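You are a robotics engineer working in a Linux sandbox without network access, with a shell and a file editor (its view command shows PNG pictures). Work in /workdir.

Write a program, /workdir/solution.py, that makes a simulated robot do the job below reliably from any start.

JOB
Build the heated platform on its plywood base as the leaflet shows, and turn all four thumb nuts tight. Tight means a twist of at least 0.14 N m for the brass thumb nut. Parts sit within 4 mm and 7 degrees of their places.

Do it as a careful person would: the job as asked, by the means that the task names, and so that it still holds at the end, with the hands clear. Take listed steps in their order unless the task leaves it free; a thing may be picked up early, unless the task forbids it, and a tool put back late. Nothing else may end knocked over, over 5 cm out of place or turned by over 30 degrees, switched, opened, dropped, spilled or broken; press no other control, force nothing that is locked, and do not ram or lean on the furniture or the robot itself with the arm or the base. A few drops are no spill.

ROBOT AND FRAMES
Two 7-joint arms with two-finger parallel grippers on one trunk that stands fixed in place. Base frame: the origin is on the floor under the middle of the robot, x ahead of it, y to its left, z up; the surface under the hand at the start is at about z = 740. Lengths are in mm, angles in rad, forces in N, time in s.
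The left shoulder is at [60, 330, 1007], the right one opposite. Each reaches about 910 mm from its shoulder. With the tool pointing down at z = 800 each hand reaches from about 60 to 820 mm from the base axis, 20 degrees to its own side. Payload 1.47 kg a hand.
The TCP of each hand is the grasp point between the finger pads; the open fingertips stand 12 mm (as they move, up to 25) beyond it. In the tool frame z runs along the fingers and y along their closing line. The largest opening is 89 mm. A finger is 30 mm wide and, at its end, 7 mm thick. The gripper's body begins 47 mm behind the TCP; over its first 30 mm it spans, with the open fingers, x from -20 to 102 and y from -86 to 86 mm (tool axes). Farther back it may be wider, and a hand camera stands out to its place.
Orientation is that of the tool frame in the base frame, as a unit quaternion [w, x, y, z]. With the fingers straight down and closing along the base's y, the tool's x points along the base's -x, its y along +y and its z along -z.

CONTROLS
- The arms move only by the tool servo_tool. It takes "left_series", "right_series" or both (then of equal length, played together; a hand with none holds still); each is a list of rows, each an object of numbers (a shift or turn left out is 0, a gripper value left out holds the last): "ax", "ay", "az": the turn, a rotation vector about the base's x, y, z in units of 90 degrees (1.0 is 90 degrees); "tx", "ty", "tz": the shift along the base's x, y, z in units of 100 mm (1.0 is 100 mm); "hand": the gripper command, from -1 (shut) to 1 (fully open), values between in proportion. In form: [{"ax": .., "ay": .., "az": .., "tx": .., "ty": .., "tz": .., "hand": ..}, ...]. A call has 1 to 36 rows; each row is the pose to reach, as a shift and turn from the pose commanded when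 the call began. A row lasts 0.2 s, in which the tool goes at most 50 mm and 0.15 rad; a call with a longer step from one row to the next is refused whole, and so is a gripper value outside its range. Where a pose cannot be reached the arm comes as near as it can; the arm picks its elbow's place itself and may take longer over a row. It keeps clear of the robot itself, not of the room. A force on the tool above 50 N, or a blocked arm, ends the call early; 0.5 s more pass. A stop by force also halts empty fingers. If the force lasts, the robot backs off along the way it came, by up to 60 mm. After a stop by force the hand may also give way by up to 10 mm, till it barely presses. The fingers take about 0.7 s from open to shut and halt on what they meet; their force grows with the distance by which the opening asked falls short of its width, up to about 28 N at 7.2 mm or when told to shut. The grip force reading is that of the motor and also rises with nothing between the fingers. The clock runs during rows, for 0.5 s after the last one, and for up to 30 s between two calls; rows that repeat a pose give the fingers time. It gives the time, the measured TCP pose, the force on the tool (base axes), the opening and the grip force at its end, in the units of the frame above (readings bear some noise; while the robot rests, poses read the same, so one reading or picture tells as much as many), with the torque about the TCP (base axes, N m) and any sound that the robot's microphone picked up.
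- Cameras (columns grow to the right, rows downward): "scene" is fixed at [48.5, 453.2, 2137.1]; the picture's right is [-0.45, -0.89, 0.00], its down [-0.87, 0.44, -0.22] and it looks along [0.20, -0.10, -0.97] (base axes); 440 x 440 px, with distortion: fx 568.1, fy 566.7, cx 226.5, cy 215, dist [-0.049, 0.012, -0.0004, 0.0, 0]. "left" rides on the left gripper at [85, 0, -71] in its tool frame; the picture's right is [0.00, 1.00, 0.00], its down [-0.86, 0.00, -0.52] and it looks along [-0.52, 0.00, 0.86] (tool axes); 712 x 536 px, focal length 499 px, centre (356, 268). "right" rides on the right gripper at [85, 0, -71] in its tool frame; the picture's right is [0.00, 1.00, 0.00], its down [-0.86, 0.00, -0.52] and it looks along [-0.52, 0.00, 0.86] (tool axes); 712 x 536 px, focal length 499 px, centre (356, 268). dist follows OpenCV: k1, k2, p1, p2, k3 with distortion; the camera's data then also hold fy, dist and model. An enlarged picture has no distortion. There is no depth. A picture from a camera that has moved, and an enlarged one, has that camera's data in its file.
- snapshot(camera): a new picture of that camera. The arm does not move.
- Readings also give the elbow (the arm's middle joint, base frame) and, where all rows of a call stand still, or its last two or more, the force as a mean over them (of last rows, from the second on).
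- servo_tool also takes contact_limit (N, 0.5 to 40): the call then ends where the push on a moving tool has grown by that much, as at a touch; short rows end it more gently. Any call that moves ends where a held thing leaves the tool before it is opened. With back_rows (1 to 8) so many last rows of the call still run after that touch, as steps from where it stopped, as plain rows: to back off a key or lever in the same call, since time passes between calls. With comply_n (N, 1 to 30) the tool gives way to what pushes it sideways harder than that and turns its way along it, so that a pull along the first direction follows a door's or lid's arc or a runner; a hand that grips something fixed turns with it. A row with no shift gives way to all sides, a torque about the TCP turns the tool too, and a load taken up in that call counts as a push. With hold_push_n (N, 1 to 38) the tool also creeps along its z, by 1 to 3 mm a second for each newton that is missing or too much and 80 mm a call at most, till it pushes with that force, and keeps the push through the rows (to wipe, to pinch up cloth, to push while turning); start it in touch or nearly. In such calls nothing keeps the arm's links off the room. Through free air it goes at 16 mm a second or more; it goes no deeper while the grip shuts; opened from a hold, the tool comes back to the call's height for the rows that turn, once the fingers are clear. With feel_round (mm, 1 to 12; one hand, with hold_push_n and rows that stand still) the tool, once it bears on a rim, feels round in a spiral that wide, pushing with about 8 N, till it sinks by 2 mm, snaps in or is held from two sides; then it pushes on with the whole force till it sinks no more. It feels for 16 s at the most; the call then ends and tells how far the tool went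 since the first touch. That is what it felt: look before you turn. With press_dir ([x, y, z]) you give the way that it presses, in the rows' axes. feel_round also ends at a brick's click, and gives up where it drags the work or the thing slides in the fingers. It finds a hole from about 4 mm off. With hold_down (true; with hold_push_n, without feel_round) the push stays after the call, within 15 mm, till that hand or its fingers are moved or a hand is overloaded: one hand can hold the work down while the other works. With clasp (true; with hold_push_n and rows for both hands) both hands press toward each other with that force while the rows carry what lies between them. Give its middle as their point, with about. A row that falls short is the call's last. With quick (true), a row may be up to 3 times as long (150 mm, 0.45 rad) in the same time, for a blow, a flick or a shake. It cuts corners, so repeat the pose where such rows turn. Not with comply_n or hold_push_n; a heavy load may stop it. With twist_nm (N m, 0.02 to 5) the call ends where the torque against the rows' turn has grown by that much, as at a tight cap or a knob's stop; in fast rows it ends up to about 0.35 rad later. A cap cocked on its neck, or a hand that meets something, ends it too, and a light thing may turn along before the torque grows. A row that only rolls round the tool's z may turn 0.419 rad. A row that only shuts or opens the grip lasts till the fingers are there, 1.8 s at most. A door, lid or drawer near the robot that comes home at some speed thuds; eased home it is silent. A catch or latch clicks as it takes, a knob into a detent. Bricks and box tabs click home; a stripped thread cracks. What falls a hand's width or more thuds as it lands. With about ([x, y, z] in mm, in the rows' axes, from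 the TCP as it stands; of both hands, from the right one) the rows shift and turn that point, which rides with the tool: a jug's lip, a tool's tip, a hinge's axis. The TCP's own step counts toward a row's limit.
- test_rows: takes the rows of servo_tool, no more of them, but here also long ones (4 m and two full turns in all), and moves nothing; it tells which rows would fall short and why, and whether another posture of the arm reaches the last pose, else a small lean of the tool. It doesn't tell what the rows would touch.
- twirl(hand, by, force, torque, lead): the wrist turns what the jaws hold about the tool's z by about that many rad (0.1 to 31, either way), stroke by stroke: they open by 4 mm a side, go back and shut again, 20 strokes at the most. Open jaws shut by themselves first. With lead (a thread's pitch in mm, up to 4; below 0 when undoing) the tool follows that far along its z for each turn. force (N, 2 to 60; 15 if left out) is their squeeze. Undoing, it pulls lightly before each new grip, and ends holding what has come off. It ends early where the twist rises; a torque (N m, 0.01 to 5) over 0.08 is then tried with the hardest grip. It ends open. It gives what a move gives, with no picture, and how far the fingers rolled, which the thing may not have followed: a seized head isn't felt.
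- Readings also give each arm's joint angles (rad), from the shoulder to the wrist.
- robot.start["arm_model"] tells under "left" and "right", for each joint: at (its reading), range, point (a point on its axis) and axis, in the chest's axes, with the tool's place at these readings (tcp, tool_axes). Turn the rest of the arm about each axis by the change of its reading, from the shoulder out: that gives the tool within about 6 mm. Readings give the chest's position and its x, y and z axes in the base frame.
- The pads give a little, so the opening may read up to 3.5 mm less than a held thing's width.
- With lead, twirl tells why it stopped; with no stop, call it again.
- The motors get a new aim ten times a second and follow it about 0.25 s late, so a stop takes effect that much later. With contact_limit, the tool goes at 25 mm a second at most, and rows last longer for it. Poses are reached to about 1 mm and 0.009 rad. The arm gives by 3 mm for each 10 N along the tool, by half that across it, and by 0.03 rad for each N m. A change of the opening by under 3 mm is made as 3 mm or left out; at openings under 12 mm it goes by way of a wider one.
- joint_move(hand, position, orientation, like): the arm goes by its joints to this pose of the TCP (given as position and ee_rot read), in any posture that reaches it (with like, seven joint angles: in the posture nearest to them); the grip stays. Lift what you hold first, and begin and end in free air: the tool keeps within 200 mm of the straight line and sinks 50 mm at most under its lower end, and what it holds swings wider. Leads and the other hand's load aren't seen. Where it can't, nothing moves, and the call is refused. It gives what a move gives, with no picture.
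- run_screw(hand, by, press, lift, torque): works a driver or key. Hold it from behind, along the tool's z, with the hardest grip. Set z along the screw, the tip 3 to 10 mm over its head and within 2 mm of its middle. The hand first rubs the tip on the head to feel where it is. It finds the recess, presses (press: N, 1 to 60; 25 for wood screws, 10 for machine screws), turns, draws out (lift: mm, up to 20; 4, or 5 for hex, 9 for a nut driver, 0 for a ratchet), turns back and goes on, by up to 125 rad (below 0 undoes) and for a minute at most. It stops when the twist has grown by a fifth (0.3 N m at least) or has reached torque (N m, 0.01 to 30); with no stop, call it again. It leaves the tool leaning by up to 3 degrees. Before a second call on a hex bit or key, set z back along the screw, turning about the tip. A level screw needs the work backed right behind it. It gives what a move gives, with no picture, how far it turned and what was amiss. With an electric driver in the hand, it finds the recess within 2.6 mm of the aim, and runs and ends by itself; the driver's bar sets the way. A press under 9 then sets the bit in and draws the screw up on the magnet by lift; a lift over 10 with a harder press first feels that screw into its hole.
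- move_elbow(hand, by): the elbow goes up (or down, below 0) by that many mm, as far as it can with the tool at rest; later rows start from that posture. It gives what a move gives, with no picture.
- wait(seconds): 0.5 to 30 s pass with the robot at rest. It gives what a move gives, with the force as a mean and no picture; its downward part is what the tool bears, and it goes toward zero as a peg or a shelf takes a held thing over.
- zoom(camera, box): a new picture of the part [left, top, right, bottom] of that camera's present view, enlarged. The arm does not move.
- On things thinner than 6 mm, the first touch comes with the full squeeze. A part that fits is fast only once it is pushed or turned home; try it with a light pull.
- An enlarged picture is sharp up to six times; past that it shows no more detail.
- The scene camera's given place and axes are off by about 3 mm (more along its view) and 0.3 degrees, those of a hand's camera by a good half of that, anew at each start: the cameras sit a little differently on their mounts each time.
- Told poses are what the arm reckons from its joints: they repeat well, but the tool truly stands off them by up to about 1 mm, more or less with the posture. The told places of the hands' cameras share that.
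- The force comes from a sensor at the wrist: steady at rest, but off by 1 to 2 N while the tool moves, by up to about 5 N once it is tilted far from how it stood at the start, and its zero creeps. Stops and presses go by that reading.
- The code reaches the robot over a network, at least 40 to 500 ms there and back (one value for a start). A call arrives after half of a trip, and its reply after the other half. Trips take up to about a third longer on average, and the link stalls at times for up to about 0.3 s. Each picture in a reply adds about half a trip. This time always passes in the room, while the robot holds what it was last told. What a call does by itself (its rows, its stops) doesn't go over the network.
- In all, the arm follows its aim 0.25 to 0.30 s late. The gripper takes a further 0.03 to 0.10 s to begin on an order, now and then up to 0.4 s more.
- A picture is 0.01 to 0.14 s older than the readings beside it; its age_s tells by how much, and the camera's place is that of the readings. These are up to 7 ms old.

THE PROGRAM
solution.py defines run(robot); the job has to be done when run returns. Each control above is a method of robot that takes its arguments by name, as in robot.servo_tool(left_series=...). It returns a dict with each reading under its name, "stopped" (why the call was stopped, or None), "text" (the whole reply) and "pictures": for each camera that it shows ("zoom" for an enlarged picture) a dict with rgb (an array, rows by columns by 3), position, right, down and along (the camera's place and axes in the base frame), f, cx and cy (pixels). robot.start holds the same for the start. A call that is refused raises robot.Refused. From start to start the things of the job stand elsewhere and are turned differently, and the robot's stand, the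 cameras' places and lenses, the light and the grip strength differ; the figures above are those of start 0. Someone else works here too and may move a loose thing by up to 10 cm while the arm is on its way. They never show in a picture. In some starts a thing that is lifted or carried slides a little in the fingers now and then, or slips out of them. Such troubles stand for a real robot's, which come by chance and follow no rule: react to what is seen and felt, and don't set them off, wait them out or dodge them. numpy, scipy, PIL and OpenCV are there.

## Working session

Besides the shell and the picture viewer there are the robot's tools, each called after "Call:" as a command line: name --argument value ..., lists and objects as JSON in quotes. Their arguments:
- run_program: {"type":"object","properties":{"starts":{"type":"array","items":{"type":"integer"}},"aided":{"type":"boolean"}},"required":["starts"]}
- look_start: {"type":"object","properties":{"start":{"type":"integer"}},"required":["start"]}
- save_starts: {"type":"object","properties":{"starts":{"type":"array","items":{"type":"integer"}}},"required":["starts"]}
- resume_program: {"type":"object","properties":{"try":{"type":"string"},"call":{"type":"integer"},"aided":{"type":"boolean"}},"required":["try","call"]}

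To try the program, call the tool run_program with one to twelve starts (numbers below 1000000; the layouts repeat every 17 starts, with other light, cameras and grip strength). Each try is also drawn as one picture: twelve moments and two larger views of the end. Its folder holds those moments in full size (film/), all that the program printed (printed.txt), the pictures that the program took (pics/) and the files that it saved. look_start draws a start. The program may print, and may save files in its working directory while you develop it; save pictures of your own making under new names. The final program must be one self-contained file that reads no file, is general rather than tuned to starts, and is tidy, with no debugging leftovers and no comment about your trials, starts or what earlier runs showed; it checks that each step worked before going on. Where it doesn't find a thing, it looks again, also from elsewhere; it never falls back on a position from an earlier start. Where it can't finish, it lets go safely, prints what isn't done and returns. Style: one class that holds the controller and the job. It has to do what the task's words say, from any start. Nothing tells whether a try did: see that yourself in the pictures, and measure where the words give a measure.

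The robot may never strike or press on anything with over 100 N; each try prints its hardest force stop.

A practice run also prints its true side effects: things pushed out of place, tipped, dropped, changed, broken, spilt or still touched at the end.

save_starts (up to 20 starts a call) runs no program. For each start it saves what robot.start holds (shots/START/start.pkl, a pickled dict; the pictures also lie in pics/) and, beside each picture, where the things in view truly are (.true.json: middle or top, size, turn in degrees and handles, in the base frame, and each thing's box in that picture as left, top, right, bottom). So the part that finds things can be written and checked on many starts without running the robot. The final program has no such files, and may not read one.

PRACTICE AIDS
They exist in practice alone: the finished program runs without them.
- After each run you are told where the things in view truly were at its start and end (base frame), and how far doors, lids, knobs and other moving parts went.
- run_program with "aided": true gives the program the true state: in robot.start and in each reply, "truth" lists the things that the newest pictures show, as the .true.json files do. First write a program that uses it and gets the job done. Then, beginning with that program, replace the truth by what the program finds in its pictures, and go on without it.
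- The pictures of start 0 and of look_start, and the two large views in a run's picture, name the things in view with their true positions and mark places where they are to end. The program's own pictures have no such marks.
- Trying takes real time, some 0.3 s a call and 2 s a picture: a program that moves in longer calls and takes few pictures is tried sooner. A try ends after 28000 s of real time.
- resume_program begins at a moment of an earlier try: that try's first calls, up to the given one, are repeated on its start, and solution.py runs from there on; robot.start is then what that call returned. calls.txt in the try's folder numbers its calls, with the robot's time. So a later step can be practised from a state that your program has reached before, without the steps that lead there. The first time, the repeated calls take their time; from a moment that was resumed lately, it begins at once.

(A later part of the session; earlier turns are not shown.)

```bash
cd /workdir; cat src/c_view.py src/d_kin.py
```

```text
# --------------------------------------------------------------------------------------------------------- pictures
# A view is a picture with its camera. Its screens are (shape, pose, margin) of what may stand in front of things.

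WITNESSES = 100
BLEED, BLEED_SPREAD = -0.25, 0.4


def view_of(data):
    axes = Rotation.from_matrix(np.array([data["right"], data["down"], data["along"]]).T).as_matrix()
    camera, rgb = pose(data["position"], axes), np.ascontiguousarray(data["rgb"])
    if data.get("dist") is not None:
        lens, ideal = (np.array([[data["f"], 0, data["cx"]], [0, fy, data["cy"]], [0, 0, 1]], float)
                       for fy in (data.get("fy", data["f"]), data["f"]))
        rgb = cv2.undistort(rgb, lens, np.array(data["dist"], float), None, ideal)
    return Record(camera=camera, eye=camera[:3, 3], f=float(data["f"]), rgb=rgb, size=np.array(rgb.shape[1::-1]),
                  centre=np.array([data["cx"], data["cy"]]) - 0.5, screens=[], cache={})


def seen_from(view, camera):
    """The same picture, as taken by a camera in this pose."""
    return Record(**{**vars(view), "camera": camera, "eye": camera[:3, 3]})


def project(view, points):
    local = (np.asarray(points, float) - view.eye) @ view.camera[:3, :3]
    return view.centre + view.f * local[..., :2] / np.maximum(local[..., 2:], 1)


def on_plane(view, pixels, z):
    """Where the sight lines through the pixels meet the level z."""
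    local = (np.asarray(pixels, float) - view.centre) / view.f
    rays = np.concatenate([local, np.ones_like(local[..., :1])], -1) @ view.camera[:3, :3].T
    return view.eye + rays * (z - view.eye[2]) / np.minimum(rays[..., 2:], -1e-3)


def scale_at(view, point):
    """Pixels per mm."""
    return view.f / max((point - view.eye) @ view.camera[:3, 2], 1)


def shows(view, points, others=()):
    """Which points lie in the picture with nothing in front of them."""
    pixels = project(view, points)
    seen = np.all((pixels > 3) & (pixels < view.size - 4), 1)
    for shape, where, margin in [*view.screens, *others]:
        if seen.any():
            back = inv(where)
            seen[seen] = ~hides(shape, apply(back, view.eye), apply(back, points[seen]), margin)
    return seen


def colours_at(view, points):
    pixels = np.clip(np.round(project(view, points)).astype(int), 0, view.size - 1)
    return view.rgb[pixels[..., 1], pixels[..., 0]].astype(float)


def edges_in(view, shape, where, others=(), most=9999):
    """The shape's edge points that show in the view, with their pixels and their normals in the picture.

    With others None, only the shape itself counts as being in the way.
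    """
    points, tangents = edges_in_sight(shape, apply(inv(where), view.eye), most)
    points, tangents = apply(where, points), tangents @ where[:3, :3].T
    seen = slice(None) if others is None else shows(view, points, others)
    points, pixels = points[seen], project(view, points[seen])
    along = unit(project(view, points + 0.1 * tangents[seen]) - pixels)
    return points, pixels, along[:, ::-1] * [-1, 1]


def smoothed(view, sigma):
    """The picture with its dark tones lifted, and blurred."""
    if sigma not in view.cache:
        view.cache[sigma] = cv2.GaussianBlur(np.sqrt(view.rgb.astype(np.float32) * 255 + 1500), (0, 0), sigma)
    return view.cache[sigma]


def nearest_steps(view, pixels, normals, reach):
    """For each pixel the likeliest colour step along its normal: its offset, clearness (0 to 1) and rise (-1 to 1)."""
    pitch = 1 if reach < 24 else 2 if reach < 60 else 3
    ticks = np.arange(-int(reach / pitch) - 3, int(reach / pitch) + 4) * float(pitch)
    profile = 0
    for side in (-1.5, 0, 1.5):
        start = pixels + side * pitch * normals[:, ::-1] * [1, -1]
        grid = (start[:, None] + ticks[:, None] * normals[:, None]).astype(np.float32)
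        profile = profile + cv2.remap(smoothed(view, 0.7 * pitch), grid, None, cv2.INTER_LINEAR,
                                      borderMode=cv2.BORDER_REPLICATE) / 3
    slope = norm(profile[:, 2:] - profile[:, :-2], 2)
    left, height, right = slope[:, :-2], slope[:, 1:-1], slope[:, 2:]
    nearby = cv2.dilate(height.astype(np.float32), np.ones((1, 11), np.uint8))
    peak = (height > left) & (height >= right) & (height > 5) & (height > 0.3 * nearby)
    offsets = ticks[2:-2] + pitch * np.clip(0.5 * (left - right) / np.minimum(left - 2 * height + right, -1e-6), -1, 1)
    clear = peak * height / (height + 12)
    best = np.arange(len(pixels)), np.argmax(clear / (1 + (2 * offsets / reach) ** 2), 1)
    return offsets[best], clear[best], np.tanh((profile[:, 4:] - profile[:, :-4]).mean(2)[best] / 30)


def edge_maps(view, level):
    """How well an edge of each of 8 directions fits at each place, at 1 / level of the picture's resolution."""
    if ("edges", level) not in view.cache:
        small = cv2.resize(smoothed(view, 0.4 + 0.25 * level), None, fx=1 / level, fy=1 / level,
                           interpolation=cv2.INTER_AREA)
        gx, gy = (cv2.Scharr(small, cv2.CV_32F, *d) / 16 for d in ((1, 0), (0, 1)))
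        xx, yy, xy = np.sum(gx * gx, 2), np.sum(gy * gy, 2), np.sum(gx * gy, 2)
        height, angle = np.sqrt(xx + yy), 0.5 * np.arctan2(2 * xy, xx - yy)
        cell = np.ones((3, 3), np.uint8)
        clear = height ** 3 / (height ** 2 + 14 ** 2) / (cv2.dilate(height, cell) + 1e-3)
        maps = [(clear * np.cos(angle - k * PI / 8) ** 6).astype(np.float32) for k in range(8)]
        view.cache["edges", level] = np.array([np.pad((m + cv2.dilate(m, cell)) / 2, 1) for m in maps])
    return view.cache["edges", level]


def edge_scores(view, points, normals, shifts, level):
    """The mean edge response at the points, under each of the shifts."""
    maps = edge_maps(view, level)
    bins = (np.round(np.arctan2(normals[:, 1], normals[:, 0]) * 8 / PI) % 8).astype(np.int32)
    local, moves = ((v @ view.camera[:3, :3]).T.astype(np.float32) for v in (points - view.eye, shifts))
    zoom = view.f / level / np.maximum(local[2] + moves[2, :, None], 1)
    column, row = (np.clip((local[k] + moves[k, :, None]) * zoom + float((view.centre[k] + 0.5) / level + 1), 0,
                           maps.shape[2 - k] - 1).astype(np.int32) for k in (0, 1))
    return maps.take((bins * maps.shape[1] + row) * maps.shape[2] + column).mean(-1)


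def search(view, shape, guesses, shifts, step, others=None):
    """Tries each guessed pose under each shift. Gives each guess's best score and pose, the best first."""
    level = int(np.clip(round(step * scale_at(view, guesses[0][:3, 3])), 1, 16))
    found = []
    for guess in guesses:
        points, _, normals = edges_in(view, shape, guess, others, 200 if others is None else 500)
        if len(points) >= 12:
            scores = edge_scores(view, points, normals, shifts, level)
            found.append((scores.max(), shifted(guess, shifts[scores.argmax()])))
    return sorted(found, key=lambda f: -f[0])


def fit(views, shape, guess, spread, reach=1.5, others=(), axes=np.eye(4), mean=None):
    """Refines a pose by the edges in the views. Gives the pose and the share of its edges that they bear out.

    spread tells how far the pose may be from mean (the guess, if left out): three shifts and three turns along axes.
    A seventh unknown is how far bright areas bleed over their edges. Errors along an edge go together, so all the
    points count for no more than WITNESSES separate ones.
    """
    frame = np.pad(np.kron(np.eye(2), axes[:3, :3]), (0, 1)) + np.diag([0] * 6 + [1])
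    prior = frame @ np.diag(1 / np.square([*spread, BLEED_SPREAD])) @ frame.T
    mean, where, share = guess if mean is None else mean, guess, 0.0
    for part in (1, 0.7, 0.5, 0.3, 0.2, 0.12, 0.12):
        terms = []
        for view in views:
            points, pixels, normals = edges_in(view, shape, where, others)
            if len(points):
                scale = scale_at(view, points.mean(0))
                width = max(reach * part * scale, 2.5)
                offsets, clear, rise = nearest_steps(view, pixels, normals, width)
                slope = np.stack([np.sum(normals * (project(view, points + 0.01 * d) - pixels), 1) / 0.01
                                  for d in (X, Y, Z)], -1)
                terms.append((np.c_[slope, np.cross(points - where[:3, 3], slope), rise], offsets,
                              clear / (1.2 ** 2 + (0.16 * scale) ** 2), np.full(len(points), width / 2.5),
                              (clear > 0) * max(0.3 * scale, 1.3)))
        if sum(len(t[0]) for t in terms) < 12:
            return guess, 0.0
        rows, misses, weights, widths, slack = map(np.concatenate, zip(*terms))
        pull = prior @ np.r_[mean[:3, 3] - where[:3, 3], turn_between(where, mean), BLEED]
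        change = np.zeros(7)
        for _ in range(4):
            robust = min(1, WITNESSES / len(rows)) * weights / (1 + ((misses - rows @ change) / widths) ** 2) ** 2
            change = np.linalg.solve(rows.T @ (robust[:, None] * rows) + prior, rows.T @ (robust * misses) + pull)
        where, share = turned(shifted(where, change[:3]), change[3:6]), np.mean(np.abs(misses - rows @ change) < slack)
    return where, share


# ------------------------------------------------------------------------------------------------------------- arms

CRUISE = 818.0    # the height that a travelling hand and its load keep above
STANDOFF = 40.0   # how far back from a grasp the hand takes its close look
SPARE = np.array([0.1, 0.1, 0.1, 0.04, 0.1, 0.1, 0.2])


def chain_of(model, chest):
    """An arm's joints in the base frame, from the robot's own model of it."""
    return Record(at=np.array(model["at"]), limits=np.array(model["range"]).T, points=apply(chest, model["point"]),
                  axes=unit(np.array(model["axis"]) @ chest[:3, :3].T),
                  tool=chest @ pose(model["tcp"], Rotation.from_matrix(np.array(model["tool_axes"]).T).as_matrix()))


def forward(chain, joints):
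    """The tool's pose, and a point and the direction of each joint's axis."""
    turn, shift, points, axes = np.eye(3), np.zeros(3), [], []
    for point, axis, angle in zip(chain.points, chain.axes, joints - chain.at):
        points.append(turn @ point + shift)
        axes.append(turn @ axis)
        turn = turn @ cv2.Rodrigues(axis * angle)[0]
        shift = points[-1] - turn @ point
    return pose(shift, turn) @ chain.tool, np.array(points), np.array(axes)


def posture(chain, target):
    """Joint angles that reach a tool pose with the elbow up and some room to spare in every joint, or None."""
    out = target[:3, 3] - 240 * target[:3, 2] - chain.points[0]
    if norm(out) > 725:
        return None
    joints = np.array([np.arctan2(out[1], out[0]) * np.sign(chain.axes[0, 2]), 0.2, 0, 1.8, 0, 1.1, 0])
    joints[6] = turn_between(forward(chain, joints)[0], target) @ forward(chain, joints)[2][6]
    free = [0, 1, 3, 4, 5, 6]
    for _ in range(30):
        tool, points, axes = forward(chain, joints)
        miss = np.r_[(target[:3, 3] - tool[:3, 3]) / 300, cv2.Rodrigues(target[:3, :3] @ tool[:3, :3].T)[0][:, 0]]
        if norm(miss) < 2e-3:
            joints[6] = (joints[6] + PI) % (2 * PI) - PI
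            inside = np.all((joints > chain.limits[0] + SPARE) & (joints < chain.limits[1] - SPARE))
            return joints if inside and joints[3] > 0.7 and abs(joints[4]) < 2 else None
        slopes = np.c_[np.cross(axes, tool[:3, 3] - points) / 300, axes][free].T
        step = slopes.T @ np.linalg.solve(slopes @ slopes.T + 0.002 * np.eye(6), miss)
        joints[free] += step * min(1, 0.5 / norm(step))
    return None


def working_posture(chain, target):
    """The posture for a grasp, if the arm also reaches the places from which it comes down to it."""
    joints = posture(chain, target)
    above = (pose((x, y, CRUISE + 45), target[:3, :3]) for x, y, _ in apply(target, [0 * Z, -STANDOFF * Z]))
    return None if joints is None or any(posture(chain, p) is None for p in above) else joints


def roll_between(a, b):
    """The roll about the tool's z that is left of the turn from a to b once the z axes agree."""
    return turn_between(turned(a, swing(a[:3, 2], b[:3, 2])), b) @ b[:3, 2]


def path(a, b, step=48.0, roll=None):
    """Poses from a (left out) straight to b. The tool rolls the way round that comes nearest to roll."""
    lean, twist = swing(a[:3, 2], b[:3, 2]), roll_between(a, b)
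    if roll is not None:
        twist += 2 * PI * round((roll - twist) / (2 * PI))
    count = 1 + int(max(gap(a, b)[0] / step, np.hypot(norm(lean), twist) / 0.145))
    return [turned(shifted(a, t * (b[:3, 3] - a[:3, 3])), t * lean) @ spin(Z, t * twist)
            for t in np.arange(1, count + 1) / count]


def roll_by_joints(chain, a, b):
    """How far the tool rolls as the joints go from a to b."""
    tools = [forward(chain, a + t * (b - a))[0] for t in np.linspace(0, 1, 9)]
    return sum(map(roll_between, tools, tools[1:]))
```

```bash
cd /workdir; cat src/e_find.py src/e_plan.py
```

```text
# ---------------------------------------------------------------------------------------------------- finding things

LYING = (3, 3, 0.5, 0.004, 0.004, 0.1)   # the spread of a fit for a part that keeps its height and tilt


def reddish(colours):
    return (colours[..., 0] > 1.42 * colours[..., 1] + 3) & (colours[..., 0] > 1.7 * colours[..., 2])


def bluish(colours):
    return (colours[..., 2] > 1.25 * colours[..., 0] + 8) & (colours[..., 1] > colours[..., 0])


def find_mat(view):
    """The pose of the middle of the blue mat's top, and the share of it that shows."""
    xs, ys = np.arange(0, 1100, 10.0), np.arange(-800, 1200, 10.0)
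    grid = lattice(xs, ys, [MAT_TOP])
    blue = (shows(view, grid) & bluish(colours_at(view, grid))).reshape(len(xs), len(ys)).astype(np.float32)
    cells, best = lattice(np.arange(-450, 451, 10), np.arange(-450, 451, 10), [0]), []
    for yaw in np.radians(np.arange(-45, 46)):
        beyond = (np.abs(apply(spin(Z, -yaw), cells)[:, :2]) - MAT_HALF).max(1).reshape(91, 91)
        kernel = np.clip(-beyond / 5, -1, 1) * (beyond < 30)
        score = cv2.filter2D(blue, -1, kernel / kernel.clip(0).sum(), borderType=cv2.BORDER_CONSTANT)
        i, j = np.unravel_index(score.argmax(), score.shape)
        best.append((score[i, j], xs[i], ys[j], yaw))
    share, x, y, yaw = max(best)
    return pose((x, y, MAT_TOP), Z * yaw), share


def shifts_within(reach, step, heights=(0,)):
    return lattice(spaced(-reach, reach, step), spaced(-reach, reach, step), heights)


def turns_within(where, reach, step, about=np.zeros(3), axis=Z):
    """The pose under a range of turns about an axis through one of its points."""
    return [turned_about(where, apply(where, about), axis * angle) for angle in spaced(-reach, reach, step)]


def true_camera(views):
    """How the camera truly sits in the tool's frame, from its views of the open fingers."""
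    shape, views = fingers(FULL_OPENING), [seen_from(view, CAMERA) for view in views]
    for view in views:
        view.screens = []
    shifts = shifts_within(4, 1, spaced(-7, 7, 1)) @ CAMERA[:3, :3].T
    guess = search(views[0], shape, [np.eye(4)], shifts, 0.8, ())[0][1]
    where, _ = fit(views, shape, guess, (2, 2, 3, 0.004, 0.004, 0.004), axes=CAMERA, mean=np.eye(4))
    return inv(where) @ CAMERA


def find_leaflet(view, mat):
    """The pose of the leaflet, which stands behind the mat and leans back."""
    guesses = turns_within(mat @ pose((260, 0, TABLE - MAT_TOP)) @ spin(Y, LEAFLET_LEAN), 0.2, 0.02)
    shifts = lattice(spaced(-90, 90, 6), spaced(-240, 240, 6), [0]) @ mat[:3, :3].T
    return max(search(view, LEAFLET, guesses, shifts, 6, ()), key=lambda f: f[0], default=(0, guesses[10]))[1]


def find_base(view, mat):
    """The rough pose of the plywood base, which lies about the middle of the mat."""
    return search(view, BASE, turns_within(mat @ pose((0, 0, 9)), PI, 0.04), shifts_within(70, 5), 5)[0][1]


def cover(view, solids):
    """A mask of where the solids lie in the picture."""
    mask = np.zeros(view.rgb.shape[:2], np.uint8)
    for shape, where, *_ in solids:
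        for corners in corner_sets(shape):
            pixels = np.clip(project(view, apply(where, corners)), -9999, 9999)
            cv2.fillConvexPoly(mask, cv2.convexHull(pixels.astype(np.int32)), 1)
    return mask


def grown(mask, pixels, operation=cv2.MORPH_DILATE):
    return cv2.morphologyEx(mask, operation, cv2.getStructuringElement(cv2.MORPH_ELLIPSE, (2 * int(pixels) + 1,) * 2))


def scale_on_mat(view):
    return scale_at(view, on_plane(view, view.size / 2, MAT_TOP))


def filled(mask):
    """A mask of each blob, without its holes."""
    return [cv2.drawContours(np.zeros_like(mask), [outline], 0, 1, -1)
            for outline in cv2.findContours(mask, cv2.RETR_EXTERNAL, cv2.CHAIN_APPROX_NONE)[0] if len(outline) > 12]


def outlines(view, solids):
    """A mask of the solids' edges."""
    mask = np.zeros(view.rgb.shape[:2], np.uint8)
    for shape, where in solids:
        for point, way in zip(apply(where, shape.points), 2.5 * shape.tangents @ where[:3, :3].T):
            if (point - view.eye) @ view.camera[:3, 2] > 30:
                cv2.line(mask, *map(tuple, project(view, [point - way, point + way]).astype(int)), 1)
    return mask


def strange_patches(view, solids, board, mat):
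    """Masks of the patches near the mat whose edges or colour nothing known explains."""
    scale = scale_on_mat(view)
    blur = max(1.0, round(scale / 2))
    slope = blur * np.sqrt(sum(np.sum(np.square(cv2.Scharr(smoothed(view, blur), cv2.CV_32F, *d) / 16), 2)
                               for d in ((1, 0), (0, 1))))
    bare = grown(cover(view, [(box(*np.outer(MAT_HALF, SIDES), (0, 0)), mat)]), 1.5 * scale, cv2.MORPH_ERODE)
    bare, colours = bare > grown(cover(view, [(BOARD, board)]), 2 * scale), view.rgb.astype(np.float32)
    odd = (slope > 22) | (bare & ~bluish(colours)) | (reddish(colours) & (colours[..., 0] > 130))
    rows, columns = np.nonzero(odd & (grown(cover(view, [*solids, *view.screens]), 1 + 2.5 * scale) == 0))
    x, y, _ = apply(inv(mat), on_plane(view, np.c_[columns, rows], TABLE)).T
    near = (x > -MAT_HALF[0] - 42) & (x < MAT_HALF[0] + 130) & (np.abs(y) < MAT_HALF[1] + 130)
    busy = np.zeros(odd.shape, np.uint8)
    busy[rows[near], columns[near]] = 1
    rims = grown(outlines(view, [(MAT, mat), (BOARD, board)]), 1 + 2 * scale)
    busy &= 1 - rims | grown(grown(busy & 1 - rims, 0.5 * scale, cv2.MORPH_OPEN), 7 * scale)
    busy = sum(filled(grown(busy, 5 * scale, cv2.MORPH_CLOSE)), np.zeros_like(busy))
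    return [patch for patch in filled(grown(busy, 2.7 * scale, cv2.MORPH_OPEN)) if patch.sum() > 40 * scale ** 2]


def on_floor(kind, turn, points=None):
    """The pose of a part that is turned so and touches the floor, with its middle over the origin."""
    low = apply(turn, kind.points if points is None else points)[:, 2].min()
    return pose(np.r_[-apply(turn, kind.middle)[:2], -low]) @ turn


def ways_to_rest(kind, stand=True):
    """Each way that a part may lie, the usual one first: what shows of it, and its pose on the floor."""
    ways = [(kind.shape, on_floor(kind, rest)) for rest in kind.rests]
    if stand and kind.stand:
        ways.insert(0, (join(kind.shape, kind.stand), on_floor(kind, np.eye(4), extent_of(kind.stand))))
    return ways


def stands_on_axis(kind, where):
    return kind.axis is not None and abs(where[2, :3] @ kind.axis) > 0.9


def settle(views, kind, shape, guess, reach, others):
    """Refines the pose of a part that keeps its height and tilt, and is within reach of the guess."""
    step = max(reach / 4, 0.6)
    swing_reach = 0 if stands_on_axis(kind, guess) else min(1.2 * reach / kind.radius, 0.5)
    found = search(views[0], shape, turns_within(guess, swing_reach, step / kind.radius, kind.middle),
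                   shifts_within(reach, step), step, others)
    if not found:
        return guess, 0.0
    return fit(views, shape, found[0][1], LYING, 1.2 * step + 0.5, others)


def settle_leaning(views, kind, guess, others):
    """Refines the pose of a part that may lean on something."""
    most = min(0.42, 9 / kind.radius)
    leans = [np.zeros(3)] + [most * apply(spin(Z, angle), X) for angle in np.arange(8) * PI / 4]
    guesses = [shifted(turned_about(guess, apply(guess, kind.middle), lean), Z * rise)
               for lean in leans for rise in (-4, 0, 4)]
    found = [fit(views, kind.shape, where, (3, 3, 3, 0.15, 0.15, 0.15), 2.5, others)
             for _, where in search(views[0], kind.shape, guesses, shifts_within(5, 1), 1, others)[:4]]
    return max(found, key=lambda f: f[1], default=(guess, 0.0))


def share_shown(view, shape, where, others):
    return shows(view, apply(where, edges_in_sight(shape, apply(inv(where), view.eye))[0]), others).mean()


def core_of(kind, where):
    """Points a little inside the part."""
    return apply(where, kind.middle + 0.85 * (kind.points[::5] - kind.middle))


def right_colour(view, kind, where, others):
    core = core_of(kind, where)
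    red = reddish(colours_at(view, core[shows(view, core, others)]))
    return len(red) > 0 and (red.mean() > 0.3 if kind.red else red.mean() < 0.8)


def likeness(reading, kind, where, share):
    """The share of edges borne out: less for a partly hidden part, none for one off its patch or of the wrong colour."""
    view, core = reading.view, core_of(kind, where)
    shown = share_shown(view, reading.shape, where, reading.others)
    if shown < 0.4 or not right_colour(view, kind, where, reading.others):
        return 0.0
    columns, rows = project(view, core[shows(view, core, reading.others)]).astype(int).T
    return share * shown ** 0.3 * (reading.room[rows, columns].mean() > 0.75)


def readings_of(view, patch, kind, ways, level_at, others):
    """Rough ways to read a patch as a part of this kind."""
    step, scale = max(2.0, kind.radius / 16), scale_on_mat(view)
    red = np.sum(reddish(view.rgb[patch > 0].astype(float)))
    extent = max(cv2.minAreaRect(cv2.findNonZero(patch))[1]) / scale
    if extent < 0.8 * min(kind.radius, 60) or (red if kind.red else patch.sum() - red) < 30 * scale ** 2:
        return []
    pitch, room = max(int(step * scale), 1), grown(patch, 3 * scale)
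    cells = np.argwhere(room[::pitch, ::pitch])[:, ::-1] * pitch
    found = []
    for level, (shape, rest) in itertools.product(np.unique(level_at(on_plane(view, cells, MAT_TOP + 5))), ways):
        places = on_plane(view, cells, level + apply(rest, kind.middle)[2]) * [1, 1, 0]
        places = places[np.any([level_at(places + by) == level for by in shifts_within(0.3 * kind.radius, 99)], 0)]
        if len(places):
            guess = shifted(rest, places.mean(0) + level * Z)
            alike = any(gap(ABOUT_FACE @ rest, rest @ twin)[1] < 0.1 for twin in kind.twins)
            reach = 0 if stands_on_axis(kind, guess) else PI / 2 if alike else PI
            guesses = turns_within(guess, reach, 1.6 * step / kind.radius, kind.middle)
            found += [Record(score=score, view=view, room=room, shape=shape, pose=where, reach=1.3 * step, others=others)
                      for score, where in search(view, shape, guesses, places - places.mean(0), step)[:2]]
    return sorted(found, key=lambda r: -r.score)[:6]


# ---------------------------------------------------------------------------------------------------- planning grasps
# A hold is a frame on a part, with z along the fingers and y along their closing line. The TCP lies in its x-z plane,
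# at a sideways offset and a depth. A crowd is the points of all that a hand must keep clear of, each with a margin.

def spun(kind, where):
    """The pose, and for a round part also its turns about its axis, beginning with one whose x axis lies level."""
    if kind.axis is None:
        return [where]
    level = np.arctan2(-where[2, 0], where[2, :3] @ np.cross(kind.axis, X))
    return [where @ spin(kind.axis, level + k * PI / 12) for k in range(24)]


def equals(kind, where):
    """All the poses in which a part is as good as in this one."""
    return [other for twin in kind.twins for other in spun(kind, where @ twin)]


def quarter_turns(kind, where):
    """How many quarter turns a part lies from upright."""
    return round(np.arccos(np.clip(max(p[2, 2] for p in equals(kind, where)), -1, 1)) / (PI / 2))


def aligned(kind, where, seat):
    """Of the poses that are as good as the seat, the one that is turned least from where."""
    options = [seat @ twin for twin in kind.twins]
    if kind.axis is not None:
        options = [pose(p[:3, 3], turned(where, swing(where[:3, :3] @ kind.axis, p[:3, :3] @ kind.axis))[:3, :3])
                   for p in options]
    return min(options, key=lambda p: gap(where, p)[1])


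def holds_on(kind):
    holds = []
    for place, side, k in itertools.product(kind.grips, SIDES, range(24)):
        if kind.axis is not None and (k if place.axis @ kind.axis else side < 0):
            continue
        across, along = side * place.axis, X if place.axis @ Z else -Z
        frame = pose(place.points.mean(0), np.c_[np.cross(across, along), across, along]) @ spin(Y, k * PI / 12)
        points = apply(inv(frame), place.points[::1 + len(place.points) // 400 * 2])
        count = int((np.abs(points[:, 0]).max() + 10) / 3)
        holds.append(Record(frame=frame, width=place.width, points=points, offsets=3.0 * np.arange(-count, count + 1),
                            middle=apply(inv(frame), kind.middle)))
    return holds


def hand_room(points, margins, width, opening, offsets):
    """For each sideways offset, how deep the hand may go, closing from opening to width, before it meets a point."""
    x, y, z = points[:, 0], np.abs(points[:, 1]), points[:, 2]
    tip, out = max(tip_at(width), tip_at(opening)), opening / 2
    blocks = [(-16.05, 16.05, width / 2, out + 6.84, tip, 4.2), (-7.8, 7.8, width / 2, out + 14.1, tip - 10, 2.4),
              (-11, 11, width / 2, out + 29, tip - 35, 0)]
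    blocks += [(c[0] - h[0] - 4, c[0] + h[0] + 4, 0, h[1] + 4, c[2] + h[2] + 4, 4)
               for c, h in zip(*(values[..., 0].T for values in cells_of(WRIST)[:2]))]
    room = np.full(len(offsets), 99.0)
    for low, high, inner, outer, front, corner in blocks:
        beside = np.maximum(np.maximum(inner - y, y - outer), 0)
        near = (beside <= margins) & (z < front + 10) & (x > low + offsets[0] - 5) & (x < high + offsets[-1] + 5)
        if near.any():
            radius, aside = corner + np.sqrt(margins[near] ** 2 - beside[near] ** 2), x[near] - offsets[:, None]
            bulge = radius ** 2 - np.maximum(np.maximum(low + corner - aside, aside - high + corner), 0) ** 2
            room = np.minimum(room, np.where(bulge < 0, 99, z[near] - front + corner - np.sqrt(np.abs(bulge))).min(1))
    return room


def own_room(kind, hold, opening):
    """How deep the part itself lets the hand go, and no deeper than is of use."""
    points = apply(inv(hold.frame), kind.points)
    points[np.abs(points[:, 1]) < hold.width / 2 + 0.6, 1] = 0
    useful = min(hold.points[:, 2].min() + 16, hold.points[:, 2].max() + 6) - pad_end(hold.width)
    return np.minimum(useful, hand_room(points, np.full(len(points), 1.0), hold.width, opening, hold.offsets))


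def hold_costs(hold, depths):
    """For each sideways offset, how poorly the pads hold the part at that depth."""
    x, z = hold.points[:, 0] - hold.offsets[:, None], hold.points[:, 2]
    bite = np.clip(np.minimum(PAD_HALF - np.abs(x), depths[:, None] + pad_end(hold.width) - z), 0, 5) + 1e-9
    weights = bite / bite.sum(1, keepdims=True)
    mid_x, mid_z = np.sum(weights * x, 1), np.sum(weights * z, 1)
    spread = np.sqrt(np.sum(weights * ((x - mid_x[:, None]) ** 2 + (z - mid_z[:, None]) ** 2), 1)) + 1e-9
    lever = np.abs(hold.middle[0] - hold.offsets - mid_x)
    costs = 5 / bite.max(1) + 4 / np.minimum(spread, 5) + np.abs(mid_x) / 8 + lever / 15
    return np.where((bite.max(1) < 2.5) | (spread < 1), np.inf, costs)


def stances(hold, places, most_tilt, deepest, opening):
    """The ways to have a hand on the hold, with the part in one of the places."""
    found = []
    for place in places:
        frame = place.pose @ hold.frame
        tilt = np.arccos(np.clip(-frame[2, 2], -1, 1))
        if tilt <= most_tilt:
            room = hand_room(apply(inv(frame), place.crowd.points), place.crowd.margins, hold.width, opening, hold.offsets)
            depths = np.minimum(deepest, room)
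            found.append(Record(place=place, frame=frame, depths=depths, costs=hold_costs(hold, depths), joints={},
                                cost=place.cost + 3 * tilt ** 2))
    return [stance for stance in found if np.isfinite(stance.costs).any()]


def best_grasp(kind, picks, goals, most_tilt, play, arms, effort):
    """The best way for one of the arms to take the part from one of the picks to one of the goals, or None.

    play is how much wider than the part the hand opens at each end, and effort rates an arm's two postures.
    """
    options = []
    for hold in holds_on(kind):
        if all(max(-(p.pose[2, :3] @ hold.frame[:3, 2]) for p in places) >= np.cos(most)
               for places, most in ((picks, STEEPEST), (goals, most_tilt))):
            openings = [float(np.clip(hold.width + more, 13, FULL_OPENING)) for more in play]
            deepest = own_room(kind, hold, max(openings))
            ends = stances(hold, goals, most_tilt, deepest, openings[1])
            for start, end in itertools.product(ends and stances(hold, picks, STEEPEST, deepest, openings[0]), ends):
                costs = np.maximum(start.costs, end.costs)
                options.append((costs.min() + start.cost + end.cost, costs.argmin(), hold, start, end, openings))
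    best = Record(cost=np.inf, arm=None)
    for cost, k, hold, start, end, openings in sorted(options, key=lambda o: o[0]):
        if cost >= best.cost:
            break
        tcp = pose((hold.offsets[k], 0, min(start.depths[k], end.depths[k])))
        for arm in arms:
            postures = []
            for stance in (start, end):
                if (arm.side, k) not in stance.joints and all(p is not None for p in postures):
                    stance.joints[arm.side, k] = working_posture(arm.chain, stance.frame @ tcp)
                postures.append(stance.joints.get((arm.side, k)))
            if all(p is not None for p in postures) and cost + effort(arm, *postures) < best.cost:
                best = Record(cost=cost + effort(arm, *postures), arm=arm, pose=start.place.pose, goal=end.place.pose,
                              tool=hold.frame @ tcp, width=hold.width, openings=openings, joints=postures[0])
    return best if best.arm else None
```

```bash
cd /workdir; cat src/f_arm.py src/g_world.py src/h_handle.py
```

```text
# ---------------------------------------------------------------------------------------------------------- the job

STATIONS = (-280, 350, 135, -80)   # places along the mat from which it is surveyed
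FELL_SHORT = "the arm fell short"


class PlatformBuilder:
    """The controller and the job. A step that fails raises RuntimeError, and is then tried afresh."""

    def __init__(self, robot):
        self.robot = robot
        self.readings = dict(robot.start)
        chest = pose(self.readings["chest position"], np.array(self.readings["chest axes"]).T)
        self.arms = []
        for side, outward in (("left", 1), ("right", -1)):
            chain = chain_of(robot.start["arm_model"][side], chest)
            rest = pose((chain.points[0][0] + 200, chain.points[0][1] + 250 * outward, 1000), Z * (PI + outward)) @ DOWN
            self.arms.append(Record(side=side, chain=chain, rest=rest, camera=CAMERA, held=None, failed=[]))
            self.take_aim(self.arms[-1])
        self.mat = self.base = self.leaflet = self.last_seen = None
        self.things, self.stands, self.ghosts = [], [], []

    # ------------------------------------------------------------------------------------------------------ readings

    def call(self, control, **arguments):
        reply = getattr(self.robot, control)(**arguments)
        self.readings.update(reply)
        return reply

    def reading(self, arm, name):
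        return np.array(self.readings[f"{arm.side}_{name}"], float)

    def tool(self, arm):
        turn = Rotation.from_quat(np.roll(self.reading(arm, "ee_rot"), -1)).as_matrix()
        return pose(self.reading(arm, "position"), turn)

    def opening(self, arm):
        return float(self.reading(arm, "opening"))

    def look(self, arm, points=None):
        """A view from the hand's camera, enlarged to the points if any are given."""
        if points is None:
            reply = self.call("snapshot", camera=arm.side)
        else:
            whole = seen_from(view_of(self.robot.start["pictures"][arm.side]), self.tool(arm) @ arm.camera)
            pixels = np.clip(project(whole, points), 0, whole.size)
            half = np.clip(np.max(np.ptp(pixels, axis=0) / whole.size), 1 / 6, 1) * whole.size / 2
            middle = np.clip((pixels.min(0) + pixels.max(0)) / 2, half, whole.size - half)
            reply = self.call("zoom", camera=arm.side, box=[int(v) for v in np.r_[middle - half, middle + half].round()])
        view, opening = view_of(next(iter(reply["pictures"].values()))), round(self.opening(arm) * 2) / 2
        view.tool = pose(self.reading(arm, "position"), view.camera[:3, :3] @ CAMERA[:3, :3].T)
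        view.screens = [(fingers(opening), view.tool, 0.4), (knuckles(opening), view.tool, 0)]
        return seen_from(view, view.tool @ arm.camera)

    # -------------------------------------------------------------------------------------------------------- motion

    def take_aim(self, arm):
        """After a move that ended by itself, the commanded pose is known only from where the tool stands."""
        arm.aim, arm.doubt = self.tool(arm), 1.0

    def trim_aim(self, arm):
        """Each landing in free air tells a little more about the commanded pose."""
        tool, arm.doubt = self.tool(arm), arm.doubt / (1 + arm.doubt) + 0.02
        arm.aim = turned(shifted(arm.aim, arm.doubt * (tool - arm.aim)[:3, 3]), arm.doubt * turn_between(arm.aim, tool))

    def play(self, arm, poses, width=None, **options):
        """Runs the poses as rows. Gives why the arm stopped early, or None."""
        stopped = None
        while poses and not stopped:
            count = next((k for k, p in enumerate(poses[:36]) if gap(arm.aim, p)[1] > 2.9), 36)
            rows = []
            for p in poses[:count]:
                steps = np.r_[(p[:3, 3] - arm.aim[:3, 3]) / 100, turn_between(arm.aim, p) / (PI / 2)]
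                rows.append(dict(zip(("tx", "ty", "tz", "ax", "ay", "az"), map(float, steps))))
                if width is not None:
                    rows[-1]["hand"] = float(np.clip(2 * width / FULL_OPENING - 1, -1, 1))
            stopped = self.call("servo_tool", **{f"{arm.side}_series": rows}, **options)["stopped"]
            arm.aim, poses = poses[:count][-1], poses[count:]
            stopped = stopped or (None if self.arrived(arm, arm.aim) else FELL_SHORT)
        if stopped:
            self.take_aim(arm)
        self.check_load(arm)
        return stopped

    def check_load(self, arm):
        if arm.held and self.opening(arm) < 2:
            self.forget(arm.held, self.reading(arm, "position"))
            arm.held = None
            raise RuntimeError("it slipped out of the fingers")

    def move(self, arm, *targets, step=45.0, **options):
        """Goes straight from target to target. Gives why the arm stopped early, or None."""
        poses = [arm.aim]
        for target in targets:
            poses += path(poses[-1], target, step)
        return self.play(arm, poses[1:], **options)

    def grip(self, arm, width):
        self.play(arm, [arm.aim], width)

    def bulk(self, arm):
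        """Points round the hand and its load, in the tool's frame."""
        load = [apply(arm.hold, extent_of(arm.held.kind.shape))] if arm.held else []
        return np.vstack([extent_of(fingers(20)), skin(WRIST, 30), *load])

    def raised(self, arm, tool):
        return shifted(tool, Z * max(0, CRUISE - apply(tool, self.bulk(arm))[:, 2].min()))

    def route(self, arm, start, end, roll):
        """Poses across the mat. Near the leaflet, the hand turns over the mat's middle."""
        poses = path(start, end, roll=roll)
        if any(distance(LEAFLET, apply(inv(self.leaflet) @ p, self.bulk(arm))).min() < 25 for p in poses[:-1]):
            middle = apply(self.mat, apply(inv(self.mat), (start + end)[:3, 3] / 2) * [0, 1, 1])
            before, after = pose(middle, start[:3, :3]), pose(middle, end[:3, :3])
            poses = path(start, before) + path(before, after, roll=roll) + path(after, end)
        return [self.raised(arm, p) for p in poses]

    def travel(self, arm, target, width=None):
        """Goes up, across and down to the target."""
        for other in self.arms:
            if other is not arm and target is not arm.rest:
                self.park(other)
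        joints = posture(arm.chain, target)
        roll = None if joints is None else roll_by_joints(arm.chain, self.reading(arm, "joint angles"), joints)
        start, end = self.raised(arm, arm.aim), self.raised(arm, target)
        stopped = self.play(arm, path(arm.aim, start) + self.route(arm, start, end, roll) + path(end, target), width)
        if stopped == FELL_SHORT and joints is not None:
            shift, turn = gap(arm.aim, end)
            if shift > 30 or turn > 0.3:
                self.unwind(arm, shifted(end, 70 * Z), joints)
            stopped = self.move(arm, target)
        if stopped:
            raise RuntimeError(f"the {arm.side} hand did not get there")
        self.trim_aim(arm)

    def unwind(self, arm, target, joints):
        """Goes up, and then by the joints, where a straight way has led into a joint's limit."""
        self.move(arm, shifted(self.raised(arm, arm.aim), 70 * Z))
        self.call("joint_move", hand=arm.side, position=target[:3, 3].tolist(), like=joints.tolist(),
                  orientation=np.roll(Rotation.from_matrix(target[:3, :3]).as_quat(), 1).tolist())
        self.take_aim(arm)

    def arrived(self, arm, target):
        shift, turn = gap(self.tool(arm), target)
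        return shift < 6 and turn < 0.06

    def park(self, arm):
        if not self.arrived(arm, arm.rest):
            self.travel(arm, arm.rest)

    def look_down(self, arms, place, headings):
        """Takes a camera, with the fingers wide open, to a place in the mat's frame. Gives the arm, or None."""
        options = []
        for arm, heading, tilt in itertools.product(arms, headings, (0.35, 0.15)):
            tool = pose(turn=self.mat[:3, :3]) @ spin(Z, heading) @ spin(Y, tilt) @ DOWN
            tool = shifted(tool, apply(self.mat, place) - (tool @ CAMERA)[:3, 3])
            joints = posture(arm.chain, tool)
            if joints is not None:
                options.append((self.effort(arm, joints) - 5 * tilt, arm, tool))
        if not options:
            return None
        _, arm, tool = min(options, key=lambda option: option[0])
        self.travel(arm, tool, FULL_OPENING)
        return arm

    def effort(self, arm, *postures):
        """A cost for going through the postures, for being near the joints' limits, and for repeating a failed grasp."""
        steps = np.abs(np.diff([self.reading(arm, "joint angles"), *postures], axis=0)).max(1).sum()
        room = np.minimum(postures - arm.chain.limits[0], arm.chain.limits[1] - postures)
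        stretch = np.maximum(1.1 - np.array(postures)[:, 3], 0).sum()
        repeats = sum(np.abs(joints - postures[0]).max() < 0.12 for joints in arm.failed)
        return (0.15 * steps + np.maximum(0.5 - room, 0).sum() + stretch + repeats ** 2
                + 0.7 * self.arrived(arm, arm.rest))

    # ------------------------------------------------------------------------------------------ what lies on the table

    def solids(self, but=None):
        """All that is known to stand on the table, as (shape, pose, margin for hiding things)."""
        fixed = [(MAT, self.mat), (BASE, self.base), (LEAFLET, self.leaflet), *self.stands]
        held = [but] + [arm.held for arm in self.arms]
        parts = [(thing.kind.shape, thing.pose) for thing in self.things if all(thing is not h for h in held)]
        return [(shape, where, -0.7) for shape, where in fixed + parts]

    def solids_near(self, point, reach, but=None):
        return [solid for solid in self.solids(but) if distance(solid[0], apply(inv(solid[1]), [point]))[0] < reach]

    def level_at(self, points):
        """The height of the flat thing that a part would lie on at these places."""
        levels = np.full(len(points), TABLE)
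        for shape, where, _ in self.solids():
            if any(shape is flat for flat in (MAT, BASE, HEATER.shape)):
                centre, half = shape.boxes[0]
                inside = np.all(np.abs(apply(inv(where), points) - centre)[:, :2] < half[:2], 1)
                levels[inside] = apply(where, centre + half * Z)[2]
        return levels

    def overlap(self, points, but=None):
        """How deep the points reach into anything."""
        near = self.solids_near(points.mean(0), norm(points - points.mean(0), 1).max(), but)
        return max([-distance(shape, apply(inv(where), points)).min() for shape, where, _ in near], default=-9.0)

    def loose(self, kind=None):
        return [thing for thing in self.things if thing.seat is None and (kind is None or thing.kind is kind)]

    def missing(self, kind):
        return sum(len(seats) for k, seats in STEPS if k is kind) - sum(thing.kind is kind for thing in self.things)

    def forget(self, thing, near):
        """Drops a part from the map; the search for it will begin near this place."""
        self.things = [other for other in self.things if other is not thing]
        self.last_seen = near

    def measure_base(self, views, others=()):
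        """Finds the base anew, by its own edges and those of the parts on it; it has some play between its fences."""
        seated = [thing for thing in self.things if thing.seat is not None]
        work = join(BASE, *(moved(thing.kind.shape, thing.seat[:3, 3]) for thing in seated))
        level = pose((*self.base[:2, 3], MAT_TOP + 9), Z * np.arctan2(self.base[1, 0], self.base[0, 0]))
        found = search(views[0], work, turns_within(level, 0.04, 0.02), shifts_within(8, 1), 1, others)
        base, share = fit(views, work, found[0][1] if found else level, (3, 3, 1, 0.004, 0.004, 0.02), 2, others, mean=level)
        if share < 0.3:
            raise RuntimeError("the base is not where it was")
        for thing in seated:
            thing.pose = base @ inv(self.base) @ thing.pose
        self.base = base

    # ------------------------------------------------------------------------------------------------- finding parts

    def survey(self):
        """Calibrates both hand cameras, and maps the mat, the leaflet, the base and the parts."""
        self.find_layout()
        views = []
        for arm, stations in zip(self.arms[::-1], (STATIONS[:1], STATIONS[1:])):
            own = [self.look(arm) for y in stations if self.look_down([arm], (10, y, 330), (PI / 2, -PI / 2))]
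            if not own:
                self.grip(arm, FULL_OPENING)
                own = [self.look(arm)]
            arm.camera = true_camera(own)
            views += [seen_from(view, view.tool @ arm.camera) for view in own]
        self.map_out(views)

    def find_layout(self):
        """Finds the mat and the leaflet in the scene camera's picture."""
        view = view_of(self.robot.start["pictures"]["scene"])
        self.mat, share = find_mat(view)
        if share < 0.2:
            view = view_of(self.call("snapshot", camera="scene")["pictures"]["scene"])
            self.mat, share = find_mat(view)
        if share < 0.1:
            raise RuntimeError("the mat is not in sight")
        self.leaflet, self.last_seen = find_leaflet(view, self.mat), self.mat[:3, 3]

    def map_out(self, views):
        level = (0.2, 1e-4, 1e-4)
        self.mat, _ = fit(views, MAT, self.mat, (10, 10, *level, 0.03), 16)
        self.leaflet, _ = fit(views, LEAFLET, self.leaflet, (8, 8, *level, 0.03), 12)
        fits = [fit(views, BASE, find_base(view, self.mat), (5, 5, *level, 0.05), 6) for view in views
                if shows(view, self.mat[None, :3, 3])[0]]
        self.base, share = max(fits, key=lambda f: f[1], default=(None, 0))
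        if share < 0.4:
            raise RuntimeError("the plywood base is not in sight")
        for view in views:
            view.screens.append((box((-95, 122), (-76, 90), (0, 0.1)), self.base, 0))
        for least, ways in ((0.76, 1), (0.8, 9), (0.7, 9)):
            self.find_parts(views, least, ways)

    def patches(self, view):
        solids = [(FITTINGS, self.base), (FENCES, self.base), (CUT_FACES, self.base), (LEAFLET_ROOM, self.leaflet), *self.solids()[3:]]
        return strange_patches(view, solids, self.base, self.mat)

    def find_parts(self, views, least, ways=9):
        """Looks in the views for the parts whose place isn't known, the big ones first."""
        for kind in BIG_FIRST:
            while self.missing(kind) and self.find_some(kind, views, least, ways_to_rest(kind)[:ways]):
                pass

    def find_some(self, kind, views, least, ways):
        rough, fine, wanted = [], [], self.missing(kind)
        for view in views:
            for patch in self.patches(view):
                place = on_plane(view, np.argwhere(patch).mean(0)[::-1], MAT_TOP)
                rough += readings_of(view, patch, kind, ways, self.level_at, self.solids_near(place, kind.radius + 50))
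        for r in sorted(rough, key=lambda r: -r.score):
            sure = [f for f in fine if f.score > 0.88 and self.has_room(kind, f.pose)]
            if (len(sure) < wanted and len(fine) < 10 + 6 * wanted and all(gap(f.pose, r.pose)[0] > 14 for f in sure)
                    and likeness(r, kind, r.pose, 1)):
                r.pose, share = settle([r.view], kind, r.shape, r.pose, r.reach, r.others)
                r.score = likeness(r, kind, r.pose, share)
                fine.append(r)
        if least < 0.7 and not any(f.score > 0.85 and self.has_room(kind, f.pose) for f in fine):
            for f in sorted(fine, key=lambda f: -f.score)[:3]:
                where, share = settle_leaning([f.view], kind, f.pose, f.others)
                fine.append(Record(pose=where, shape=kind.shape, score=likeness(f, kind, where, share) - 0.06))
        for f in sorted(fine, key=lambda f: -f.score):
            ghost = any(k is kind and gap(where, f.pose)[0] < 8 for k, where in self.ghosts)
            if f.score > (0.85 if ghost else least) and self.missing(kind) and self.has_room(kind, f.pose):
                self.things.append(Record(kind=kind, pose=f.pose, seat=None, score=f.score, failures=0))
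                self.stands += [(kind.stand, f.pose)] * (f.shape is not kind.shape)
        return self.missing(kind) < wanted

    def has_room(self, kind, where):
        twice = any(thing.kind is kind and gap(thing.pose, where)[0] < 10 for thing in self.things)
        return not twice and self.overlap(apply(where, kind.points[::2])) < 2.5

    def check_things(self, view):
        """Forgets the loose parts that the view shows to be no longer where they were."""
        for thing in self.loose():
            kind, others = thing.kind, self.solids_near(thing.pose[:3, 3], thing.kind.radius + 50, thing)
            if share_shown(view, kind.shape, thing.pose, others) > 0.8:
                where, share = settle([view], kind, kind.shape, thing.pose, 3, others)
                if share < 0.5 or not right_colour(view, kind, where, others):
                    self.forget(thing, self.last_seen)

    def search_view(self, arm, least):
        """Takes a view, and a closer one of each patch in it that is still unexplained."""
        view = self.look(arm)
        self.check_things(view)
        self.find_parts([view], 0.76)
        for patch in sorted(self.patches(view), key=np.sum, reverse=True)[:4]:
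            if any(map(self.missing, BIG_FIRST)):
                spot = on_plane(view, cv2.convexHull(cv2.findNonZero(patch))[:, 0], MAT_TOP)
                self.find_parts([self.look(arm, np.vstack([spot + by for by in shifts_within(25, 50)]))], least)

    def hunt(self, kind):
        """Looks for the missing parts round where one was last and along the mat; for one of this kind, from all sides."""
        x, y, _ = apply(inv(self.mat), self.mat[:3, 3] if self.last_seen is None else self.last_seen)
        self.last_seen = None
        places = [(np.clip(x, -130, 130), y, 300)] + [(10, s, 330) for s in sorted(STATIONS, key=lambda s: abs(s - y))]
        places += [(side, s, 330) for side in (130, -110) for s in (*STATIONS, -400, 470)]
        rounds = ((0.62, (PI / 2, -PI / 2)), (0.5, (0, PI, PI / 4, -PI / 4)))
        for count, ((least, headings), place) in enumerate(itertools.product(rounds, places)):
            if self.loose(kind) and (count > len(STATIONS) or not any(map(self.missing, BIG_FIRST))):
                return
            arm = self.look_down(self.arms, place, headings)
            if arm:
                self.search_view(arm, least)
        if not self.loose(kind):
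            raise RuntimeError("it is nowhere to be seen")

    # ------------------------------------------------------------------------------------------------------ planning

    def crowd(self, kind, where, margin, but):
        """What a hand on a part in this pose has to keep clear of."""
        centre, reach = apply(where, kind.middle), kind.radius + 45
        floor = centre + np.vstack([shifts_within(reach, 3), shifts_within(300, 15)])
        floor[:, 2] = self.level_at(floor)
        points = np.vstack([apply(self.mat, MAT.points), apply(self.base, BOARD.points),
                            *(apply(place, skin(shape, 2.0)) for shape, place, *_ in
                              [(FITTINGS, self.base), (FENCES, self.base), *self.solids(but)[3:]])])
        points = np.vstack([points[norm((points - centre)[:, :2], 1) < reach + 15], points[::9]])
        leaflet = apply(self.leaflet, skin(LEAFLET, 7.0))
        margins = np.repeat([1.2, margin, margin + 6], [len(floor), len(points), len(leaflet)])
        points = np.vstack([floor, points, leaflet])
        near = norm(points - centre, 1) < 380
        return Record(points=points[near], margins=margins[near])

    def free_spots(self, thing, arm):
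        """Clear places on the mat that both this arm and the one nearest to the base reach well."""
        spots = apply(self.mat, lattice(*(spaced(-h, h, 15) for h in MAT_HALF - 25), [0]))
        room = np.min([distance(shape, apply(inv(where), spots + 4 * Z)) for shape, where, _ in self.solids()[1:]], 0)
        room = np.minimum(room, (MAT_HALF + 15 - np.abs(apply(inv(self.mat), spots)[:, :2])).min(1)) - thing.kind.radius
        builder = min(self.arms, key=lambda a: norm(a.chain.points[0] - self.base[:3, 3]))
        costs = norm(spots - thing.pose[:3, 3], 1) / 500 + np.maximum(45 - room, 0) / 15
        for reach in (norm((spots - a.chain.points[0])[:, :2], 1) for a in (arm, builder)):
            costs += np.maximum(np.abs(reach - 470) - 130, 0) / 25
        costs[room < 8] = np.inf
        for _ in range(3):
            if np.isfinite(costs.min()):
                spot = spots[costs.argmin()]
                yield spot, costs.min()
                costs[norm(spots - spot, 1) < 70] = np.inf

    def plan(self, thing, seat):
        """A grasp that takes a part to its seat or, with seat None, to a better place and way to lie."""
        kind = thing.kind
        for margins, play in (((3.0, 1.5), (10, 6)), ((1.2, 0.4), (6, 4))):
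            crowd = self.crowd(kind, thing.pose, margins[0], thing)
            picks = [Record(pose=where, crowd=crowd, cost=0) for where in spun(kind, thing.pose)]
            if seat is None:
                grasps = [best_grasp(kind, picks, self.ways_to_set_down(thing, arm), STEEPEST, play, [arm], self.effort)
                          for arm in self.arms]
                grasp = min(filter(None, grasps), key=lambda g: g.cost, default=None)
            else:
                crowd = self.crowd(kind, self.base @ seat, margins[1], thing)
                goals = [Record(pose=where, crowd=crowd, cost=0) for where in equals(kind, self.base @ seat)]
                grasp = best_grasp(kind, picks, goals, 0.6, play, self.arms, self.effort)
            if grasp:
                return grasp
        return None

    def ways_to_set_down(self, thing, arm):
        kind, goals = thing.kind, []
        for spot, cost in self.free_spots(thing, arm):
            crowd = self.crowd(kind, pose(spot), 5.0, thing)
            for rest in kind.rests + kind.leaning:
                turns = np.arccos(rest[2, 2]) / (PI / 2) * (kind.axis is not Y)
                if turns < quarter_turns(kind, thing.pose) + 0.1:
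                    upright = stands_on_axis(kind, rest)
                    for heading in [0] if upright else np.arange(8) * PI / 4:
                        poses = equals(kind, pose(spot, Z * heading) @ on_floor(kind, rest))
                        poses = poses[::12] if kind.axis is Z and not upright else poses
                        goals += [Record(pose=where, crowd=crowd, cost=cost + 12 * turns) for where in poses]
        return goals

    def lies_under(self, thing, by, grow):
        """Whether the part, shifted so, would have another part over it."""
        points = apply(shifted(thing.pose, by), thing.kind.points[::2])
        return any(hides(other.kind.shape, apply(inv(other.pose), points[0] + 9999 * Z), apply(inv(other.pose), points),
                         grow).any() for other in self.loose() if other is not thing)

    def way_out(self, thing, tool, width):
        """The shortest level shift that brings a part, with the hand on it, out from under the other parts."""
        if not self.lies_under(thing, 0, -2):
            return None
        body, hand = apply(thing.pose, thing.kind.points), apply(tool, skin(fingers(width), 4.0))
        body = body[np.abs(body[:, 2] - body[:, 2].mean()) < 0.3 * np.ptp(body[:, 2])]
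        ways = [unit(apply(spin(Z, k * PI / 18), thing.pose[:3, 0]) * [1, 1, 0]) for k in range(36)]
        for length in range(4, 140, 4):
            ways = [way for way in ways if self.overlap(np.vstack([body, hand]) + way * length, thing) < -0.5]
            for way in ways:
                if not self.lies_under(thing, way * length, 4):
                    return way * length
        return None
```

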